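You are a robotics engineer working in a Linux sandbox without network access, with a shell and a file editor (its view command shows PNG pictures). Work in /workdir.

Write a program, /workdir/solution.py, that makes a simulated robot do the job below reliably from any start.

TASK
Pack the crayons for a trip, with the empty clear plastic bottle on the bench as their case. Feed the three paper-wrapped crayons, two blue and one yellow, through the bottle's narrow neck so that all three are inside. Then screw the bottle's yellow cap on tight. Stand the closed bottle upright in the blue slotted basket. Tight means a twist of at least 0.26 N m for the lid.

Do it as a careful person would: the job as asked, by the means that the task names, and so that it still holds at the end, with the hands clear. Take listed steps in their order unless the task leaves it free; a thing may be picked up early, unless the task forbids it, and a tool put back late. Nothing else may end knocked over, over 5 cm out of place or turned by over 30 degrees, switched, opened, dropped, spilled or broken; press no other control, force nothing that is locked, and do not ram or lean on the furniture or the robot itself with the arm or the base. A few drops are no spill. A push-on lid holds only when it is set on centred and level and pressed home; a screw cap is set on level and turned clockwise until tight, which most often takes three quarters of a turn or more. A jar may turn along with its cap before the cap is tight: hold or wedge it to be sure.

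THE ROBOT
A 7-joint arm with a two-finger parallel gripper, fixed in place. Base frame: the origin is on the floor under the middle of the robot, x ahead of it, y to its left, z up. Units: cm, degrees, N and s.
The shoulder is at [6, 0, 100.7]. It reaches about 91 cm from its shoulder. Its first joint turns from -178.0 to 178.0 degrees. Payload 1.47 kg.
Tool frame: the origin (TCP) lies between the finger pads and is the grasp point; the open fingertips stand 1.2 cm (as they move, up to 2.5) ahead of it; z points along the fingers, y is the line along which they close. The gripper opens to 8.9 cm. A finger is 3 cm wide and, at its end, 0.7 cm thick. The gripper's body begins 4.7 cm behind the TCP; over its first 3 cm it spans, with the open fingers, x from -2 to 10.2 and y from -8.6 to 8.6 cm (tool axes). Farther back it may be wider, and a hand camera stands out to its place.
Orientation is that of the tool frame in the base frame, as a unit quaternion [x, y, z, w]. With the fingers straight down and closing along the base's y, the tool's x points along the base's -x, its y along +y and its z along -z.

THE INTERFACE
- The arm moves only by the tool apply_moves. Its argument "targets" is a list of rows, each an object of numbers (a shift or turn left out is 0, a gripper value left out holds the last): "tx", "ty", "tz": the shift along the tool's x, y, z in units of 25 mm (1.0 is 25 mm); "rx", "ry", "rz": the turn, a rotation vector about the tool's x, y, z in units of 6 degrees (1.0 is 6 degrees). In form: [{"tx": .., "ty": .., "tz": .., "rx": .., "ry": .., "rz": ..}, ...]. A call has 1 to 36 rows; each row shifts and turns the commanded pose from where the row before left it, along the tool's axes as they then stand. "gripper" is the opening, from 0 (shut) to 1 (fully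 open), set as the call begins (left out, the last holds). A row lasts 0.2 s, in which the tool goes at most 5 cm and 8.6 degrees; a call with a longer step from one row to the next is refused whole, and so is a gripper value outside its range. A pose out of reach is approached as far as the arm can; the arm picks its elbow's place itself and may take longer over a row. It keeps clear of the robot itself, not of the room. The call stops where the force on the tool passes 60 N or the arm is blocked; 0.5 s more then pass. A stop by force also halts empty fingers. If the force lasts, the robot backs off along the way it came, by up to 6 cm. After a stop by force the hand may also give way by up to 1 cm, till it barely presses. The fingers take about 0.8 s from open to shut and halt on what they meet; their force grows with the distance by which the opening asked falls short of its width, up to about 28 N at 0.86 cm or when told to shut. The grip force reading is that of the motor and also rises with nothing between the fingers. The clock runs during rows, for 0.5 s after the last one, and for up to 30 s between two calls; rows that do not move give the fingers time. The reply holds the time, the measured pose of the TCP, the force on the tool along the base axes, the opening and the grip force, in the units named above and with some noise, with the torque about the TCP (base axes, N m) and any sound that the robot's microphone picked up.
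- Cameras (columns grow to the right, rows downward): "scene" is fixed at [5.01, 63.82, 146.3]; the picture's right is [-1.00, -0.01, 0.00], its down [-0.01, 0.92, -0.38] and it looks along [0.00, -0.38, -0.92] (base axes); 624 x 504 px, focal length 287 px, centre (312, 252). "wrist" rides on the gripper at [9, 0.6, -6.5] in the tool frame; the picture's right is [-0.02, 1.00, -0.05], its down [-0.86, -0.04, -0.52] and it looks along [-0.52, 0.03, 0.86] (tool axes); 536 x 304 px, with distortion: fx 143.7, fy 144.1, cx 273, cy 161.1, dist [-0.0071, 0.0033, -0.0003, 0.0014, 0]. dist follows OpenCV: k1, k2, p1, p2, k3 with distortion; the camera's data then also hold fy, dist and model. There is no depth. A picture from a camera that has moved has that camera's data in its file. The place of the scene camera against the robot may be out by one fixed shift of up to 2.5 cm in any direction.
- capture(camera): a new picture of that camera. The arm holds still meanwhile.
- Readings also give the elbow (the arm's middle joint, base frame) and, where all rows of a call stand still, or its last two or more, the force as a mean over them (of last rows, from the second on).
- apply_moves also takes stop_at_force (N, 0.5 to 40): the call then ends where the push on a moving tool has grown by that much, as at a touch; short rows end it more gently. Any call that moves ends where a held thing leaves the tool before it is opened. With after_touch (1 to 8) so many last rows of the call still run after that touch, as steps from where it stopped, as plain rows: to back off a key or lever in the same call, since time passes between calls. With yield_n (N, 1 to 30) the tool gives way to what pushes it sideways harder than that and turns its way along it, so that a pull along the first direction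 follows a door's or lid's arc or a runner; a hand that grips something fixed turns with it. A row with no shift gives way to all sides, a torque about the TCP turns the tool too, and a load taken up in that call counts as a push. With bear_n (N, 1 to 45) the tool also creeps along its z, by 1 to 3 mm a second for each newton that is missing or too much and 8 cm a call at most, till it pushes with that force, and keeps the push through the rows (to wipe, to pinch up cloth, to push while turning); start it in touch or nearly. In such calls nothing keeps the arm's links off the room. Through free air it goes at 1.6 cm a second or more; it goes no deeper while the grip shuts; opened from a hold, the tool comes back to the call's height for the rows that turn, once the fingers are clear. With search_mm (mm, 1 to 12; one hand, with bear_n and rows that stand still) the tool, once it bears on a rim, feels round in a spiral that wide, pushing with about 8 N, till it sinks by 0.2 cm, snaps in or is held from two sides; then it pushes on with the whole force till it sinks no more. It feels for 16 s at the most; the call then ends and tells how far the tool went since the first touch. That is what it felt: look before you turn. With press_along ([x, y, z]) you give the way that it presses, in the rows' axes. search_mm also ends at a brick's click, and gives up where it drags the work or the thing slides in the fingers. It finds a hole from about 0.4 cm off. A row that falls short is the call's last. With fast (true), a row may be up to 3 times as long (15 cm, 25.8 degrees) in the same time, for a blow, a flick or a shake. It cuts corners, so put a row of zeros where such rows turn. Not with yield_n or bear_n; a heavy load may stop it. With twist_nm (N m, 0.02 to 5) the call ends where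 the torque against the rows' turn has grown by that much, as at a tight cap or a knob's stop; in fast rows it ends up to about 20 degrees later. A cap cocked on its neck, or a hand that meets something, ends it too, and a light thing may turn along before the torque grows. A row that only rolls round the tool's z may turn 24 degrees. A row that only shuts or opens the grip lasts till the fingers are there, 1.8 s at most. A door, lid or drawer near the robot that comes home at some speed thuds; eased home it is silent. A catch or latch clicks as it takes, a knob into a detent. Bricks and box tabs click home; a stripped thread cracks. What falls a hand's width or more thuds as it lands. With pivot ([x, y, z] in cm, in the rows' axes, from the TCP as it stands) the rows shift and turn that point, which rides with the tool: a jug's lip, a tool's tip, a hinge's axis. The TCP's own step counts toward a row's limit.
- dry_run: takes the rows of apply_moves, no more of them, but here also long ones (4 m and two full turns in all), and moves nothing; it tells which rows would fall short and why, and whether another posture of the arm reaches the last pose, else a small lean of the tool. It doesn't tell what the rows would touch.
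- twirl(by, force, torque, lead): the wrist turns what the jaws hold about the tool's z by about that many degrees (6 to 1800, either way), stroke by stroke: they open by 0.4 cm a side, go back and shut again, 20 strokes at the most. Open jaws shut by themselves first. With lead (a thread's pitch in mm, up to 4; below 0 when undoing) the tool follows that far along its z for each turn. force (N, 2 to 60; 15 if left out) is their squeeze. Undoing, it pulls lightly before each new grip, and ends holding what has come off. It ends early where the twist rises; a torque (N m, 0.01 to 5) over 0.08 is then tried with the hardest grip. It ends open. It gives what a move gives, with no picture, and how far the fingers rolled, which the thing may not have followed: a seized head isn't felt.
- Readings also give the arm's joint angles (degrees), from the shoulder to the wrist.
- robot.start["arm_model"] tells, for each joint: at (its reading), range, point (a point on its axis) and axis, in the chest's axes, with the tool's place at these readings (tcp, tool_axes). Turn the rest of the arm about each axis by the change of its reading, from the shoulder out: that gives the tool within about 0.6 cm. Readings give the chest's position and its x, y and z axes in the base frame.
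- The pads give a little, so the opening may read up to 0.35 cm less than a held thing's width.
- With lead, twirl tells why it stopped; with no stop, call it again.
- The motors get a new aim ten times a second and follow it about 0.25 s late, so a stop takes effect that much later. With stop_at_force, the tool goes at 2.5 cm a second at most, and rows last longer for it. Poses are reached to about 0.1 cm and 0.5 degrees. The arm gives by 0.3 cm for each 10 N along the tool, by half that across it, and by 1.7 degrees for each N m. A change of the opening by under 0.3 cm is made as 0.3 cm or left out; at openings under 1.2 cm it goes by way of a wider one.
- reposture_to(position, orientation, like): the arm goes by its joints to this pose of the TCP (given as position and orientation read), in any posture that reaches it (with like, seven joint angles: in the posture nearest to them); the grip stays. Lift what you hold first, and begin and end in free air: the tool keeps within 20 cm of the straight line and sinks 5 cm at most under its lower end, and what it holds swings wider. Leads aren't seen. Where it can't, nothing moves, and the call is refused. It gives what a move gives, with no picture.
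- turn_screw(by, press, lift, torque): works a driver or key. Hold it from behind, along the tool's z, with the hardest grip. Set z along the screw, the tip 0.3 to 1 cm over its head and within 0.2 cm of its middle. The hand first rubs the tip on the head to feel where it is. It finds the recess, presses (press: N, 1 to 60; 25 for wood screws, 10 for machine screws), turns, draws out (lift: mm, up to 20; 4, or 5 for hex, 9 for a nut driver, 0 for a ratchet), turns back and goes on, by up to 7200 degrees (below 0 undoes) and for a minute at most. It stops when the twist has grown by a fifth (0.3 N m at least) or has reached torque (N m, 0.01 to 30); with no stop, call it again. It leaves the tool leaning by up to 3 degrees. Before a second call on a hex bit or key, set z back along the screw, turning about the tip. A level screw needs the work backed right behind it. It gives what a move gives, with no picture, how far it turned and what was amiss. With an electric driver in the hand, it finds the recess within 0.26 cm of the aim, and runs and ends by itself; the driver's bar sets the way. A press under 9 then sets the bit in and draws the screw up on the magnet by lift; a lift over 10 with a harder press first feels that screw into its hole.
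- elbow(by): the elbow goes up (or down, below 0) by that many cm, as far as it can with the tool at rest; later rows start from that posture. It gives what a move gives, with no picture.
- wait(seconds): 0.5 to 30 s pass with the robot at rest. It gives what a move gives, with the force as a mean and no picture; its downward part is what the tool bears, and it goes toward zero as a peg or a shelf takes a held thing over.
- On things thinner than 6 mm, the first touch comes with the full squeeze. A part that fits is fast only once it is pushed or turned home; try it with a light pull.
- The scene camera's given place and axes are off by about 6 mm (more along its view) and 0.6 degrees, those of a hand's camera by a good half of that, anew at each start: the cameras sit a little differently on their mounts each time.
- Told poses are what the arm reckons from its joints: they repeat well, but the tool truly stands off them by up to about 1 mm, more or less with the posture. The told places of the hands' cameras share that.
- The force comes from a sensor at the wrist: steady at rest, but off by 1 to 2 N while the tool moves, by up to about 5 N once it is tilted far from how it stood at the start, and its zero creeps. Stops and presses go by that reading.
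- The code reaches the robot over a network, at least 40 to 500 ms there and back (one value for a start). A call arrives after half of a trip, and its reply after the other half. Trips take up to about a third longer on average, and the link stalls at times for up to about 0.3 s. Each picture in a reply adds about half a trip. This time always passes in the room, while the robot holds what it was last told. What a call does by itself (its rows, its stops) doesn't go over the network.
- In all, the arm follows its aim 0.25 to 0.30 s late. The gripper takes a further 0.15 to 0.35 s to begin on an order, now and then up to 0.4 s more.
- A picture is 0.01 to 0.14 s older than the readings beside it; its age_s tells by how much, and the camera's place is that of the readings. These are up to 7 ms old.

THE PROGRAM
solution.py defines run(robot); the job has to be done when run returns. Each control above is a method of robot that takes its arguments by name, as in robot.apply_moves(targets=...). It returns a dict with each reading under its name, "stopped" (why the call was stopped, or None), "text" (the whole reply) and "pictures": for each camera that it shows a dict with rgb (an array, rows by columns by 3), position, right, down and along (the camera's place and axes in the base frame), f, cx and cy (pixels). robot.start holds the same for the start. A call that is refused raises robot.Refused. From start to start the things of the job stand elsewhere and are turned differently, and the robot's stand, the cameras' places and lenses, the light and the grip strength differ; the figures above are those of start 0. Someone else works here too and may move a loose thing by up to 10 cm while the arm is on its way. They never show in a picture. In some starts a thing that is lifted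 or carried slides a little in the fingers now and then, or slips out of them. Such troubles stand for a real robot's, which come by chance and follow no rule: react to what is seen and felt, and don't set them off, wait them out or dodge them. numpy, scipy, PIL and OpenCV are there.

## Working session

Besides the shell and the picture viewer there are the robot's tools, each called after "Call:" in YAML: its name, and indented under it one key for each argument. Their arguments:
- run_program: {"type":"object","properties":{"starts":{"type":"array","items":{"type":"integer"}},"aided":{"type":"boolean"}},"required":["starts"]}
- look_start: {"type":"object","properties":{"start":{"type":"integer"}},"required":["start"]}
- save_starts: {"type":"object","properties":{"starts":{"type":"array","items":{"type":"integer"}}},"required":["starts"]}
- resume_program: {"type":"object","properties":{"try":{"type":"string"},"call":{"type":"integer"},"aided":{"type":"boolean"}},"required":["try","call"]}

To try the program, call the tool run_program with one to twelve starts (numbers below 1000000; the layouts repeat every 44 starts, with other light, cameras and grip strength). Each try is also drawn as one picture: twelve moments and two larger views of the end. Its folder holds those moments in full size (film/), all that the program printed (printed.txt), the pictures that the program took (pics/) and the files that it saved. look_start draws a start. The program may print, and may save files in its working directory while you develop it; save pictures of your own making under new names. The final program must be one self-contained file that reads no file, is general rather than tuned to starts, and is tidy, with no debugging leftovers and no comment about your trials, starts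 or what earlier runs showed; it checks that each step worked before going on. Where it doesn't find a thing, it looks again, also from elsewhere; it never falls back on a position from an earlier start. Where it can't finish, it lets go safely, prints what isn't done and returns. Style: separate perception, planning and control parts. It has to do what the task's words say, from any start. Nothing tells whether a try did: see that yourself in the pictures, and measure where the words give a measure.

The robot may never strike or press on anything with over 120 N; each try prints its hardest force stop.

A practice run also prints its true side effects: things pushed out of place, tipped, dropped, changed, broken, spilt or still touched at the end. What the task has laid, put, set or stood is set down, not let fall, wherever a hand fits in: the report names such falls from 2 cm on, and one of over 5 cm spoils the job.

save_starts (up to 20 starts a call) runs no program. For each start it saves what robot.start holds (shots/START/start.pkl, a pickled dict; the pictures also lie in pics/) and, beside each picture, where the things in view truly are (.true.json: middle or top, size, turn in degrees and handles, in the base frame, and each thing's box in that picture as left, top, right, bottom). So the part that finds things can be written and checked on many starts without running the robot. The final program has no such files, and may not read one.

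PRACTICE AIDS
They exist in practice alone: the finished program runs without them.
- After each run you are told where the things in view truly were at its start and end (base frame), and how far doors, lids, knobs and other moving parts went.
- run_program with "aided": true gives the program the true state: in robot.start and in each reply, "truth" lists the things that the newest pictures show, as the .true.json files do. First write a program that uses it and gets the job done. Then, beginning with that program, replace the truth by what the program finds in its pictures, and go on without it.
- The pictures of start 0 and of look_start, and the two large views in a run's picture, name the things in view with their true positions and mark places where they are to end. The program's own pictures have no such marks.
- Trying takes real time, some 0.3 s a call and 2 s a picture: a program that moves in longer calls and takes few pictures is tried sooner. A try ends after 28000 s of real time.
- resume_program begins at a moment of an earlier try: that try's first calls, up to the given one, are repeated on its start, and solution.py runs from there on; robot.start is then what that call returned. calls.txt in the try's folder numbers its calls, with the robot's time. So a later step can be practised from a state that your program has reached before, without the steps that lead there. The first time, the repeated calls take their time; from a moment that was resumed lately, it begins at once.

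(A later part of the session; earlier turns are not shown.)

```bash
cd /workdir && ls && wc -l src/*.py && cat src/a_head.py && cat src/e_job.py
```

```text
build.py
data.py
ed.py
exp
lg.py
mont.py
pics
runs
shots
shots.py
showmap.py
solution.py
src
start0
tmp
truth.py
  118 src/a_head.py
  112 src/b1_view.py
  311 src/b2_find.py
  103 src/b3_map.py
   64 src/c1_kin.py
  253 src/c2_plan.py
  137 src/d_arm.py
  429 src/e_job.py
 1527 total
"""Pack three crayons into a bottle, screw its cap on tight and stand it in the blue basket.

The program has four parts: perception (pictures to places), planning (places to poses),
control (poses to robot calls) and the job, which joins them and checks every step.
Units are cm, degrees, N and N m; places are in the base frame unless said otherwise.
"""
from copy import copy
from dataclasses import dataclass, replace
from functools import cached_property
from itertools import compress, product

import cv2
import numpy as np
from scipy import ndimage, optimize
from scipy.spatial.transform import Rotation

# Usual sizes of the things; their places and the heights that matter are measured.
BENCH_HEIGHT = 76.0
CRAYON_LENGTH, CRAYON_RADIUS = 9.2, 0.4
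CAP_RADIUS, CAP_BORE, CAP_HEIGHT, CAP_CROWN = 1.58, 1.4, 1.3, 0.35
CAP_SEEMS = 0.48  # The height of the middle of the yellow that the cap and its shadow show.
HEAD_HEIGHT, HEAD_RISE = 1.84, 0.77  # Cap and ring as one, and their middle above the ring.
BOTTLE_RADIUS, BOTTLE_HEIGHT = 3.2, 21.3
RING_RADIUS, RING_DEPTH = 1.45, 1.34
BASKET_FOOT_RADIUS, BASKET_RIM_RADIUS, BASKET_HEIGHT = 7.0, 10.35, 21.0

# The hand.
FULL_OPENING = 8.9
FINGER_REACH, FINGER_HALF_WIDTH = 2.5, 1.5
FINGER_EDGES = [  # An open finger's outline as the camera sees it; y counts from the pad.
    ((-1.37, 0.0, -1.8), (-1.37, 0.0, 0.5)), ((-0.8, 0.0, 1.12), (0.8, 0.0, 1.12)),
    ((1.5, 0.3, 1.18), (1.5, 0.6, 1.18)), ((1.5, 0.79, -0.1), (1.5, 0.79, 0.9)),
    ((0.81, 1.41, -2.0), (0.81, 1.41, -0.7))]

FOREARM_RADIUS, COLUMN_RADIUS = 7.5, 7.0
STAND_POLE, STAND_RADIUS = np.array([-10.0, 17.7, 0.0]), 32.0

SEARCH_REACH = 14.0
SURE = 0.72
UP = np.array([0.0, 0.0, 1.0])


# ======================================================================================
# Geometry
# ======================================================================================

def turn(axis, degrees):
    return Rotation.from_euler(axis, degrees, degrees=True).as_matrix()


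def heading(degrees):
    angle = np.radians(degrees)
    return np.stack([np.cos(angle), np.sin(angle), 0 * angle], -1)


def bearing(vector):
    return float(np.degrees(np.arctan2(vector[1], vector[0])))


def flat_distance(a, b):
    return np.linalg.norm(np.asarray(a)[..., :2] - np.asarray(b)[..., :2], axis=-1)


def at_height(point, z):
    return np.array([point[0], point[1], z])


def hand_axes(yaw, pitch=0.0):
    """Fingers down with the camera toward yaw; pitch swings the fingers to the camera's side."""
    return turn("z", yaw) @ np.diag([1.0, -1.0, -1.0]) @ turn("y", pitch)


@dataclass(frozen=True)
class Pose:
    position: np.ndarray
    axes: np.ndarray

    def shifted(self, shift):
        return Pose(self.position + shift, self.axes)

    def to_base(self, points):
        return self.position + np.asarray(points) @ self.axes.T

    def to_tool(self, points):
        return (np.asarray(points) - self.position) @ self.axes

    @staticmethod
    def placing(tool_point, place, axes):
        """The pose with these axes that brings a point of the tool frame to a place."""
        return Pose(place - axes @ tool_point, axes)


def circle(radius, count=32):
    angles = np.linspace(0, 2 * np.pi, count, endpoint=False)
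    return radius * np.column_stack([np.cos(angles), np.sin(angles), np.zeros(count)])


def square(half, step):
    """A level grid of offsets around the origin; x runs along its first index."""
    steps = np.arange(-round(half / step), round(half / step) + 1) * step
    return np.stack(np.meshgrid(steps, steps, [0.0], indexing="ij"), -1)[:, :, 0]


def finger_reach(opening):
    return float(np.interp(opening, [3.0, 4.5, 6.5, FULL_OPENING], [FINGER_REACH, 2.4, 2.05, 1.25]))


def gripper_boxes(opening):
    """The fingers, their knuckles and the palm as (x, y, z) ranges in the tool frame."""
    inner, tip = opening / 2, finger_reach(opening)
    finger = np.array([[(-1.5, 1.5), (inner, inner + 0.8), (tip - 1.2, tip)],
                       [(-1.5, 1.5), (inner, inner + 1.4), (tip - 4.5, tip - 1.2)],
                       [(-1.2, 1.2), (0.9 * inner, inner + 3.4), (-4.0, tip - 4.2)],
                       [(-0.7, 0.7), (0.6 * inner, 0.8 * inner + 5.5), (-6.8, -4.0)]])
    palm = [(-2.0, 2.0), (-5.3, 5.3), (-8.0, -4.7)]
    return np.array([*finger, *np.sort(finger * [[1], [-1], [1]]), palm])


# ======================================================================================
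# The job
# ======================================================================================

CRAYON_OPENING, CAP_OPENING = 3.0, 4.6
CRAYON_COLOURS = ["blue", "blue", "yellow"]
TIGHT, AMPLY_TIGHT = 0.26, 0.36


@dataclass
class Hold:
    """A thing in the fingers. Its points, and the one that it rests on, are in the tool frame."""
    thing: str
    final: bool
    width: float
    axes: np.ndarray
    foot: np.ndarray
    body: np.ndarray
    colour: str = "yellow"

    @property
    def points(self):
        return np.vstack([hand_points(self.width + 1.0), self.body])


class Job:
    def __init__(self, robot):
        self.arm = Arm(robot)
        self.kinematics = Kinematics(robot.start)
        self.shoulder = self.kinematics.shoulder
        self.planner = Planner(self.kinematics)
        self.scene = self.site = self.hold = None
        self.unpacked = list(CRAYON_COLOURS)
        self.bottle_moves = 0
        self.capped = self.stowed = False
        self.twist = None

    # ---- Getting about and looking ----

    def plan(self, scene, options, points, what):
        option = self.planner.choose(scene, options, self.arm.posture, points)
        if option is None:
            raise Setback(f"the hand has no clear way to {what}")
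        log('PLAN', what, option.cost)
        return option

    def follow(self, *poses, pace=3.0, turn_pace=6.0):
        if not all(self.arm.move(pose, pace, turn_pace) for pose in poses):
            raise Setback("the arm was stopped on its way")

    def go_to(self, option, points):
        """Swings through free air to the option's entry and goes in to its first pose."""
        self.withdraw()
        self.check_hold()
        for pose, posture in self.planner.waypoints(self.scene, self.arm.posture, option, points, bool(self.hold)):
            if not self.arm.swing(pose, posture):
                raise Setback("the arm was stopped on its way")
        self.site = option
        self.follow(option.way_in[1])
        self.follow(option.poses[0], pace=1.5)

    def withdraw(self):
        """Goes up and back out to free air the way the hand came in."""
        arm, site, self.site = self.arm, self.site, None
        if site is None:
            return
        above = at_height(arm.aim.position, site.poses[0].position[2])
        for place, pace in ((above, 1.0), (site.way_in[1].position, 1.5), (site.way_in[0].position, 3.0)):
            if place[2] > arm.aim.position[2] - 0.5 and np.linalg.norm(place - arm.aim.position) > 0.5:
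                goal = Pose(place, arm.aim.axes)
                if not arm.move(goal, pace) and arm.dropped:
                    arm.move(goal, pace)

    def survey(self, shift=0.0):
        self.withdraw()
        if self.hold is None:
            self.arm.grip(FULL_OPENING)
        poses, views = survey_poses(self.shoulder, shift), []
        for pose, posture, reached in zip(poses, *self.kinematics.solve(poses)):
            if reached and self.arm.swing(pose, posture):
                views.append(self.arm.look())
        if self.scene is None:
            self.arm.mount[:] = calibrate_mount(views)
        self.scene = read_scene(views, self.shoulder, self.capped, self.scene and self.scene.bench)
        log('SCENE', self.scene.bench, self.scene.basket and self.scene.basket.foot[:2], 'ring', self.scene.ring, 'cap', self.scene.cap, [(*c.place[:2].round(1).tolist(), round(c.yaw), c.colour[0], round(float(c.score), 2)) for c in self.scene.crayons[:4]])

    def sight_bottle(self):
        """Measures the neck anew; tells whether it is about where it was thought to be."""
        scene = self.scene
        found = find_necks(self.arm.look(), scene.ring[2], self.capped, scene.ring)
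        if not found:
            raise Setback("the bottle isn't where it was")
        shift, scene.ring = flat_distance(found[0].place, scene.ring), found[0].place
        log('RING' if shift < 1.5 else 'NOTE bottle moved', found[0].place, found[0].score, shift)
        return shift < 1.5

    # ---- Taking things up and laying them down ----

    def approach(self, scene, grasps, place_of, opening, what):
        """Brings the hand over a thing for the best grasp, or takes up the bottle if in the way."""
        options = [Option([pose.shifted(HOVER * UP), pose], grasp.cost, grasp)
                   for grasp in grasps for pose in [place_of(grasp)]]
        points = hand_points(opening)
        option = self.planner.choose(scene, options, self.arm.posture, points)
        cost = option.cost if option else 100
        if cost > 14 and scene.bottle and self.bottle_moves < 3:
            freed = self.planner.choose(replace(scene, ring=None), options, self.arm.posture, points)
            log('NOTE cramped', what, cost, freed and freed.cost)
            if freed and freed.cost < cost - 7:
                return self.pick_bottle()
        if option is None:
            raise Setback(f"the hand has no clear way to {what}")
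        log('PLAN', what, option.label, option.cost)
        self.withdraw()
        self.arm.grip(opening)
        self.go_to(option, points)
        return option.label

    def take(self, thing, final, widths, foot, body, colour="yellow"):
        """Shuts the fingers on a thing whose points are given in the base frame."""
        arm, opening = self.arm, self.arm.opening
        arm.grip(0.0)
        if not widths[0] < arm.opening < widths[1]:
            arm.grip(opening)
            raise Setback(f"the fingers missed the {thing}")
        pose = arm.pose
        self.hold = Hold(thing, final, arm.opening, pose.axes, pose.to_tool(foot) * [1, 0, 1],
                         pose.to_tool(body), colour)
        arm.look()  # debug

    def check_hold(self):
        if self.hold and abs(self.arm.opening - self.hold.width) > 0.3:
            raise Setback(f"the {self.hold.thing} slipped")

    def lay_down(self):
        """Sets what is held on a free spot; it stays low on the way if the way is clear."""
        arm, hold = self.arm, self.hold
        scene = replace(self.scene, ring=None) if hold.thing == "bottle" else self.scene
        spots = free_spots(scene, self.shoulder, arm.pose.position)
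        rests = [(Pose.placing(hold.foot, spot + 0.1 * UP, turn("z", yaw) @ hold.axes), cost)
                 for (spot, cost), yaw in product(spots, YAWS[::2])]
        options = [Option([*poses_between(rest.shifted(lift * UP), start, 8), rest], cost + lift / 4)
                   for (rest, cost), lift in product(rests, (0.8, 3.0, 8.0))
                   for start in [Pose(at_height(arm.aim.position, rest.position[2] + lift), arm.aim.axes)]
                   if rest.axes[:, 1] @ arm.aim.axes[:, 1] > -0.1 and arm.aim.to_base(hold.foot)[2] < scene.bench + 9]
        option = self.planner.choose(scene, options, arm.posture, hold.points)
        log('LOW', option and (option.cost, option.poses[0].position))
        if option and (option.cost < 20 or hold.thing == "bottle"):
            self.follow(option.poses[-2], pace=0.6)
            self.site = option
            self.follow(option.poses[0], pace=1.0, turn_pace=5.0)
        else:
            options = [Option([rest.shifted(HOVER * UP), rest], cost) for rest, cost in rests]
            option = self.plan(scene, options, hold.points, "a free spot")
            self.go_to(option, hold.points)
        arm.touch_down(arm.pose.position[2] - option.poses[-1].position[2] + 0.4, pace=0.25)
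        place = arm.pose.to_base(hold.foot)
        if hold.thing == "bottle":
            arm.rise(-0.06)
            self.scene.ring = at_height(place, self.scene.ring[2])
        arm.release(CAP_OPENING)
        self.hold = None
        arm.rise(HOVER)
        if hold.thing == "bottle":
            self.sight_bottle()
        elif hold.thing == "cap":
            scene.cap = best_place(find_caps(arm.look(), scene.bench, place))
        else:
            scene.crayons[:0] = [replace(seen, score=1.0) for seen in find_crayons(arm.look(), scene.bench, place)
                                 if flat_distance(seen.place, place) < 7 and seen.colour == hold.colour][:1]

    def pick_bottle(self):
        """Takes the bottle from above: by its neck to move it aside, or by its cap to stow it."""
        scene, arm = self.scene, self.arm
        outward = bearing(scene.ring - self.shoulder)
        grasps = [CapGrasp(outward, 0.0)]
        if not self.capped:
            grasps += [CapGrasp(outward + yaw, pitch) for yaw, pitch in product((-30, 0, 30), (12.0, 25.0))]
        level = scene.ring[2] + (-0.3 if self.capped else 0.1)
        grasp = self.approach(replace(scene, ring=None), grasps, lambda grasp: grasp.pose(scene.ring, level + 1.5),
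                              CAP_OPENING + 1.0, "the bottle")
        if not self.sight_bottle():
            return
        arm.settle(grasp.pose(scene.ring, level + 2.4))
        if arm.touch_down(2.4, pace=0.3):
            raise Setback("the fingers caught on the bottle")
        foot = at_height(scene.ring, scene.bench)
        body = np.vstack([foot + circle(BOTTLE_RADIUS, 10) + z * UP for z in (0, 4, 8, 12, 16)])
        self.take("bottle", self.capped, (2.2, 3.6), foot, body)
        self.bottle_moves += 1

    # ---- The crayons ----

    def pick_crayon(self):
        scene, arm = self.scene, self.arm
        crayon = next((seen for seen in scene.crayons if seen.colour in self.unpacked), None)
        if crayon is None:
            raise Setback("a crayon isn't to be seen")
        others = [seen for seen in scene.crayons if seen is not crayon]
        grasp = self.approach(replace(scene, crayons=others), CRAYON_GRASPS,
                              lambda grasp: grasp.pose(crayon, scene.bench), CRAYON_OPENING + 0.6, "a crayon")
        if grasp is None:
            return
        scene.crayons = others
        found = [seen for seen in find_crayons(arm.look(), scene.bench, crayon.place) if agree(seen, crayon)]
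        if not found:
            raise Setback("a crayon isn't where it was")
        crayon = replace(found[0], yaw=crayon.yaw + (found[0].yaw - crayon.yaw + 90) % 180 - 90)
        log('CRAYON', crayon.place, crayon.yaw, crayon.score)
        arm.move(grasp.pose(crayon, scene.bench + 0.9), 1.0, gripper=CRAYON_OPENING / FULL_OPENING)
        touched = arm.touch_down(2.0)
        level = arm.pose.to_base(hand_points(CRAYON_OPENING))[:, 2].min()
        log('BENCH', level, level - scene.bench)
        if not touched or abs(level - scene.bench) > 0.6:
            raise Setback("the fingers didn't get down to the bench")
        scene.bench = level
        way = heading(bearing(arm.pose.axes[:, 0]))
        middle = crayon.place + grasp.offset * (way - heading(crayon.yaw + 180 * grasp.flip))
        ends = at_height(middle, level + CRAYON_RADIUS) + np.outer([-0.5, 0.5], CRAYON_LENGTH * way)
        self.take("crayon", grasp.final, (0.5, 1.2), at_height(middle, level), ends, crayon.colour)

    def feed_crayon(self):
        scene, arm, hold = self.scene, self.arm, self.hold
        tail, lead = hold.body * [1, 0, 1]
        way = (lead - tail) / np.linalg.norm(lead - tail)
        pitch = np.degrees(np.arcsin(way[2]))
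        depth = (lead - [FINGER_HALF_WIDTH, 0, FINGER_REACH]) @ way - 0.8

        def poses(yaw):
            return [Pose.placing(lead, scene.mouth + height * UP, hand_axes(yaw, lean))
                    for height, lean in ((5.0, -30.0), (1.5, pitch - 90), (-depth, pitch - 90))]

        option = self.plan(replace(scene, ring=None), [Option(poses(yaw), 0.0, yaw) for yaw in YAWS],
                           hold.points, "the bottle")
        self.go_to(option, hold.points)
        if not self.sight_bottle():
            return
        above, aligned, _ = poses(option.label)
        self.follow(aligned, pace=1.0, turn_pace=5.0)
        self.check_hold()
        arm.look()  # debug
        if arm.touch_down(depth + 1.5, 2.5, 0.3):
            raise Setback("a crayon caught on the neck")
        if not ring_shows(arm.look(), scene.ring):
            raise Setback("the bottle isn't under the crayon")
        arm.grip(2.2)
        self.hold = None
        self.unpacked.remove(hold.colour)
        arm.look()  # debug
        self.follow(aligned, above, pace=1.0, turn_pace=5.0)

    # ---- The cap ----

    def pick_cap(self):
        scene, arm = self.scene, self.arm
        if scene.cap is None:
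            raise Setback("the cap isn't to be seen")
        grasp = self.approach(replace(scene, cap=None), CAP_GRASPS,
                              lambda grasp: grasp.pose(scene.cap, scene.bench), CAP_OPENING, "the cap")
        if grasp is None:
            return
        expected, cap = scene.cap, best_place(find_caps(arm.look(), scene.bench, scene.cap))
        scene.cap = cap
        log('CAP', cap)
        if cap is None or flat_distance(cap, expected) > 1.5:
            log('NOTE cap moved', expected, cap)
            return
        arm.settle(grasp.pose(cap, scene.bench + 1.6))
        arm.touch_down(1.6, pace=0.3)
        foot = at_height(cap, scene.bench)
        self.take("cap", grasp.final, (2.8, 3.6), foot, [foot])
        scene.cap = None

    def set_cap_on(self):
        scene, arm, hold = self.scene, self.arm, self.hold
        yaw = bearing(scene.ring - self.shoulder) + 150
        mouth = scene.mouth

        def pose(ahead, height, lean=0.0):
            edge = mouth + (CAP_BORE + ahead) * heading(yaw) + height * UP
            return Pose.placing(hold.foot + [CAP_BORE, 0, 0], edge, hand_axes(yaw, -lean))

        option = self.plan(replace(scene, ring=None), [Option([pose(0, 5.5), pose(0, 0)])], hold.points, "the neck")
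        self.go_to(option, hold.points)
        if not self.sight_bottle():
            return
        mouth = scene.mouth
        arm.settle(pose(0.5, 0.8))
        self.check_hold()
        arm.tare()
        if not arm.touch_down(1.8, 1.5, 0.12):
            raise Setback("the cap didn't meet the neck")
        self.check_hold()
        mouth[2] = arm.pose.to_base(hold.foot)[2]
        log('RIM', mouth[2] - scene.mouth[2])
        scene.ring = mouth - RING_DEPTH * UP
        # The fit is too close to aim for: the cap's lowered edge hooks the neck and centres it.
        self.follow(pose(0.5, 0.3), pose(0.55, 0.3, 14), pose(0.55, -0.22, 14), pose(-0.4, -0.22, 14),
                    pose(-0.4, -0.25), pose(0, -0.25), pace=0.15, turn_pace=2.0)
        arm.touch_down(1.0, 2.5, 0.12)
        sunk = mouth[2] - arm.pose.to_base(hold.foot)[2]
        log('SUNK', sunk)
        if not 0.4 < sunk < 1.1:
            raise Setback("the cap didn't sink over the neck")
        self.hold, self.capped = None, True
        for force in (5.0, 8.0, 12.0):
            arm.press(mouth, force)
            arm.spin(100, 12.0, twist_nm=0.2)
        arm.press(mouth, 2.0)
        log('DOWN', mouth[2] - arm.pose.to_base(hold.foot)[2])
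        arm.release(CAP_OPENING)

    def tighten(self):
        """Turns the cap while bearing down on it, so that the bench holds the bottle back."""
        scene, arm = self.scene, self.arm
        top = at_height(arm.pose.position, scene.mouth[2] + CAP_CROWN)
        yaw = bearing(top - self.shoulder) + 140
        arm.spin(-(arm.posture[6] + 140), 22.0)
        arm.settle(pinch_pose(top - 0.65 * UP, yaw, 0.0))
        arm.tare()
        arm.grip(0.0)
        self.twist = 0.0
        self.bear_and_turn(top, (16.0, 26.0, 34.0, 42.0, 49.0, 56.0))
        arm.release(CAP_OPENING)
        arm.rise(5.0)
        if self.twist < AMPLY_TIGHT and self.sight_bottle():
            # The cap slides in the grip before the push is at its hardest; the fingertips go on.
            top = at_height(scene.ring, top[2])
            arm.grip(0.0)
            arm.spin(-(arm.posture[6] + 140), 22.0)
            arm.settle(pinch_pose(top + 0.8 * UP, yaw, 0.0))
            arm.tare()
            if not arm.touch_down(1.4):
                raise Setback("the fingers didn't meet the cap")
            log('TOP', arm.pose.position[2] - FINGER_REACH - top[2])
            self.bear_and_turn(top, (46.0, 57.0, 57.0, 57.0))
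            arm.rise(1.0, 0.3)
        log('TIGHT', self.twist)

    def bear_and_turn(self, top, forces):
        """Turns the cap under a growing push, until it is amply tight or the fingers give way."""
        arm, level, opening = self.arm, self.arm.pose.position[2], self.arm.opening
        for force in forces:
            pressed = arm.press(top, force, level - 0.45)
            before = arm.load
            if abs(arm.opening - opening) > 0.3:
                break
            arm.spin(30, 3.0, twist_nm=AMPLY_TIGHT - min(arm.load[1], 0.1))
            self.twist = max(self.twist, AMPLY_TIGHT if arm.twisted else arm.load[1])
            log('TWIST', force, pressed, before, arm.twisted, arm.load, arm.pose.position[2] - level, arm.opening)
            if arm.twisted or not pressed or arm.pose.position[2] < level - 0.45:
                break
        arm.press(top, 2.0)

    def stow(self):
        scene, arm, hold = self.scene, self.arm, self.hold
        if scene.basket is None:
            raise Setback("the basket isn't to be seen")
        around = replace(scene, ring=None, basket=None)
        option = self.planner.choose_path(around, stow_paths(scene, self.shoulder, arm.aim, hold.foot), arm.posture, hold.points)
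        if option is None:
            raise Setback("the bottle has no clear way to the basket")
        lifted, over, inside = option.label
        log('PLAN stow', option.cost, over.axes[2, 2])
        if self.site:
            self.follow(arm.aim.shifted(2.0 * UP), pace=0.6)
        self.follow(lifted, pace=2.0)
        self.site = None
        self.follow(over, pace=2.0)
        expected, scene.basket = scene.basket, find_basket([arm.look(hold.body)], scene.bench, scene.basket.foot)
        log('BASKET', scene.basket and (scene.basket.foot - expected.foot, scene.basket.heights))
        if scene.basket is None or flat_distance(scene.basket.foot, expected.foot) > 1.2:
            return
        self.site = Option([inside.shifted(1.5 * UP)], way_in=[over, inside.shifted(1.5 * UP)])
        self.follow(inside, pace=1.5)
        if not arm.touch_down(3.0):
            raise Setback("the bottle didn't meet the basket's floor")
        self.check_hold()
        arm.rise(-0.06)
        arm.look()  # debug
        scene.ring = arm.pose.to_base(hold.foot) + (scene.ring[2] - scene.bench) * UP
        log('FLOOR', arm.pose.to_base(hold.foot) - scene.basket.foot)
        arm.release(CAP_OPENING + 1.5)
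        self.hold = None
        arm.rise(3.2)
        self.stowed = self.sight_bottle()

    # ---- The whole ----

    def next_step(self):
        hold = self.hold
        if hold and not hold.final:
            return self.lay_down
        if hold and hold.thing == "bottle":
            return self.stow
        if self.scene.ring is None:
            raise Setback("the bottle isn't to be seen")
        if hold:
            return self.feed_crayon if hold.thing == "crayon" else self.set_cap_on
        if self.unpacked:
            return self.pick_crayon
        if self.capped:
            return self.tighten if self.twist is None else self.pick_bottle
        well_placed = 34 < flat_distance(self.scene.ring, self.shoulder) < 53
        return self.pick_cap if well_placed or self.bottle_moves > 1 else self.pick_bottle

    def do(self):
        self.survey()
        setbacks = 0
        for _ in range(70):
            if self.stowed:
                break
            try:
                self.next_step()()
            except Setback as setback:
                log('SETBACK', setback, '|', self.arm.reading['stopped'])
                self.arm.look()  # debug
                setbacks += 1
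                if setbacks > 9:
                    break
                if self.hold and self.arm.opening < 0.4:
                    self.hold = None
                self.survey((-1) ** setbacks * 6.0)
        self.withdraw()
        log('END', self.unpacked, self.capped, self.twist, self.stowed)


def run(robot):
    Job(robot).do()
```

```bash
cd /workdir && cat src/d_arm.py && cat ed.py && cat exp/dev.py && cat build.py
```

```text
# ======================================================================================
# Control
# ======================================================================================

ROW_UNITS = np.array([2.5, 2.5, 2.5, 6.0, 6.0, 6.0])


class Setback(Exception):
    """A step didn't work."""


class Arm:
    """The robot's calls, in terms of poses in the base frame."""

    def __init__(self, robot):
        self.robot, self.reading = robot, robot.start
        self.aim = self.pose
        self.mount, self.zero = np.zeros(6), np.zeros(2)

    @property
    def pose(self):
        return Pose(np.array(self.reading["position"]),
                    Rotation.from_quat(self.reading["orientation"]).as_matrix())

    @property
    def posture(self):
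        return np.array(self.reading["joint angles"])

    @property
    def opening(self):
        return self.reading["opening"]

    @property
    def load(self):
        """The upward force on the tool and the torque against a clockwise turn."""
        return np.array([self.reading["ft_force"][2], self.reading["moment"][2]]) - self.zero

    @property
    def dropped(self):
        return "left the tool" in (self.reading["stopped"] or "")

    @property
    def twisted(self):
        return "torque" in (self.reading["stopped"] or "")

    def look(self, *held):
        picture = self.robot.capture(camera="wrist")["pictures"]["wrist"]
        return View(picture, self.pose, self.opening, self.mount, held)

    def grip(self, width):
        self.reading = self.robot.apply_moves(targets=[{"tz": 0.0}], gripper=width / FULL_OPENING)

    def release(self, width):
        """Lets go gently, and then opens to this width."""
        self.grip(self.opening + 0.4)
        self.grip(width)

    def rest(self):
        self.reading = self.robot.wait(seconds=0.5)
        return self.load

    def tare(self):
        self.zero = self.zero + np.mean([self.rest(), self.rest()], 0)

    def swing(self, pose, posture):
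        """Goes by the joints, through free air."""
        try:
            self.reading = self.robot.reposture_to(
                position=pose.position.tolist(), like=posture.tolist(),
                orientation=Rotation.from_matrix(pose.axes).as_quat().tolist())
        except self.robot.Refused:
            return False
        self.aim = self.pose if self.reading["stopped"] else pose
        return not self.reading["stopped"]

    def _run(self, steps, goal, **options):
        """Sends steps (cm and degrees, in the tool's axes); tells whether nothing stopped them."""
        rows = [dict(zip(("tx", "ty", "tz", "rx", "ry", "rz"), (step / ROW_UNITS).tolist()))
                for step in steps]
        for first in range(0, len(rows), 36):
            self.reading = self.robot.apply_moves(targets=rows[first:first + 36], **options)
            if self.reading["stopped"] or "out of reach" in self.reading["text"]:
                self.aim = self.pose
                return False
        self.aim = goal
        return True

    def move(self, goal, pace=3.0, turn_pace=6.0, **options):
        """Goes straight, at these cm and degrees a row; tells whether nothing stopped it."""
        shift = goal.position - self.aim.position
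        twist = Rotation.from_matrix(self.aim.axes.T @ goal.axes).as_rotvec(degrees=True)
        count = int(max(np.linalg.norm(shift) / pace, np.linalg.norm(twist) / turn_pace) + 0.999)
        steps = [np.r_[shift @ pose.axes, twist] / count
                 for pose in poses_between(self.aim, goal, count + 1)[:-1]]
        return self._run(steps, goal, **options)

    def spin(self, degrees, pace, **options):
        """Rolls the hand round its own axis, clockwise as seen from behind."""
        count = int(abs(degrees) / pace) + 1
        return self._run([np.array([0, 0, 0, 0, 0, degrees / count])] * count,
                         Pose(self.aim.position, self.aim.axes @ turn("z", degrees)), **options)

    def settle(self, goal):
        """Goes a short way and takes out what the arm is off by."""
        self.move(goal, pace=1.0, turn_pace=4.0)
        pose = self.pose
        self.move(Pose(self.aim.position + goal.position - pose.position,
                       goal.axes @ pose.axes.T @ self.aim.axes))

    def rise(self, height, pace=1.0):
        return self.move(self.aim.shifted(height * UP), pace)

    def touch_down(self, depth, force=2.5, pace=0.15):
        """Sinks gently by at most this much; tells whether it met something."""
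        self.move(self.aim.shifted(-depth * UP), pace, stop_at_force=force)
        return bool(self.reading["stopped"])

    def press(self, place, force, lowest=0.0):
        """Bears down with this force, aiming off for the arm's sag to stay upright over the place."""
        for _ in range(10):
            pose, now = self.pose, self.load[0]
            goal = float(np.clip(force, now - 20, now + min(max(now, 6), 14)))
            upright = Pose(at_height(place, pose.position[2]), hand_axes(bearing(pose.axes[:, 0])))
            sag = self.aim.position - pose.position
            bend = Rotation.from_matrix(self.aim.axes @ pose.axes.T).as_rotvec() * [1, 1, 0]
            if now > 5:
                sag, bend = sag * goal / now, bend * goal / now
            else:
                sag = sag - 0.05 * (goal - now) * UP
            aim = Pose(upright.position + sag, Rotation.from_rotvec(bend).as_matrix() @ upright.axes)
            if not self.move(aim, 0.3, 1.5) or self.pose.position[2] < lowest:
                return False
            if goal == force and abs(self.load[0] - force) < 1.2:
                return True
        return False


def sub(f, *pairs):
    s = open(f).read()
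    for a, b in zip(pairs[::2], pairs[1::2]):
        assert s.count(a) >= 1, (f, a)
        s = s.replace(a, b)
    open(f, 'w').write(s)
def cut(f, a, b, new):
    s = open(f).read(); i = s.index(a); j = s.index(b, i + 1) if b else len(s)
    open(f, 'w').write(s[:i] + new + s[j:])


# ---- development wrapper ----
import pickle, builtins, time as _time, traceback, inspect
np.set_printoptions(precision=2, suppress=True, linewidth=200)
LOG = open('log.txt', 'w')
def log(*a): builtins.print(*[np.round(x, 2) if isinstance(x, float) else x for x in a], file=LOG, flush=True)
class Spy:
    def __init__(s, robot):
        s.r = robot; s.start = robot.start; s.Refused = robot.Refused; s.last = robot.start; s.shots = []; s.n = 0; s.truth = []; s.pic = 0
    def where(s):
        return '>'.join(f.function for f in inspect.stack(0)[2:6][::-1] if f.function not in ('run', '_run', 'attempt', 'do', '<listcomp>', '<module>', 'main'))
    def __getattr__(s, name):
        def call(**kw):
            try: r = getattr(s.r, name)(**kw)
            except s.r.Refused as e:
                log('REFUSED', s.where(), name, e); raise
            s.n += 1
            if name == 'capture':
                s.pic += 1; s.truth = r.get('truth') or []
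                s.shots.append({**{k: v for k, v in s.last.items() if k != 'pictures'}, **r, 'tag': s.where(), 'n': s.n})
                if 'survey' not in s.where(): log('%3d' % s.n, '   shot', len(s.shots) - 1, s.where(), s.held())
            else:
                s.last = r
                extra = [l for l in r['text'].split('\n') if l.split(':')[0] not in ('time', 'position', 'orientation', 'ft_force', 'moment', 'opening', 'gripper_force', 'joint angles', 'elbow', 'chest position', 'chest axes') and not l.startswith(('joints allow', 'mean force'))]
                if 'survey' not in s.where() or r['stopped']:
                    log('%3d' % s.n, r['time'], s.where(), np.array(r['position']), 'F', np.array(r['ft_force']).round(1), 'Mz', r['moment'][2], 'op', r['opening'], 'q' + str(np.array(r['joint angles']).astype(int)) if name == 'reposture_to' else '', ' | '.join(extra)[:160])
            return r
        return call
    def held(s):
        P = Pose(np.array(s.last['position']), Rotation.from_quat(s.last['orientation']).as_matrix()); out = ''
        for t in s.truth:
            if t['name'] in ('crayon', 'lid') and np.linalg.norm(P.to_tool(t['centre'])) < 6: out += ' HELD %s %s tilt %s' % (t['name'], P.to_tool(t['centre']), t['tilt'])
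        return out
_run = run
def run(robot):
    global SPY
    SPY = Spy(robot); t0 = _time.process_time()
    try: _run(SPY)
    except Exception: log(traceback.format_exc()); raise
    finally:
        log('cpu', _time.process_time() - t0)
        pickle.dump(SPY.shots, open('shots.pkl', 'wb'))
import sys, glob
open('solution.py','w').write((''.join(open(f).read() for f in sorted(glob.glob('src/*.py')) + sys.argv[1:])).rstrip('\n') + '\n')
```

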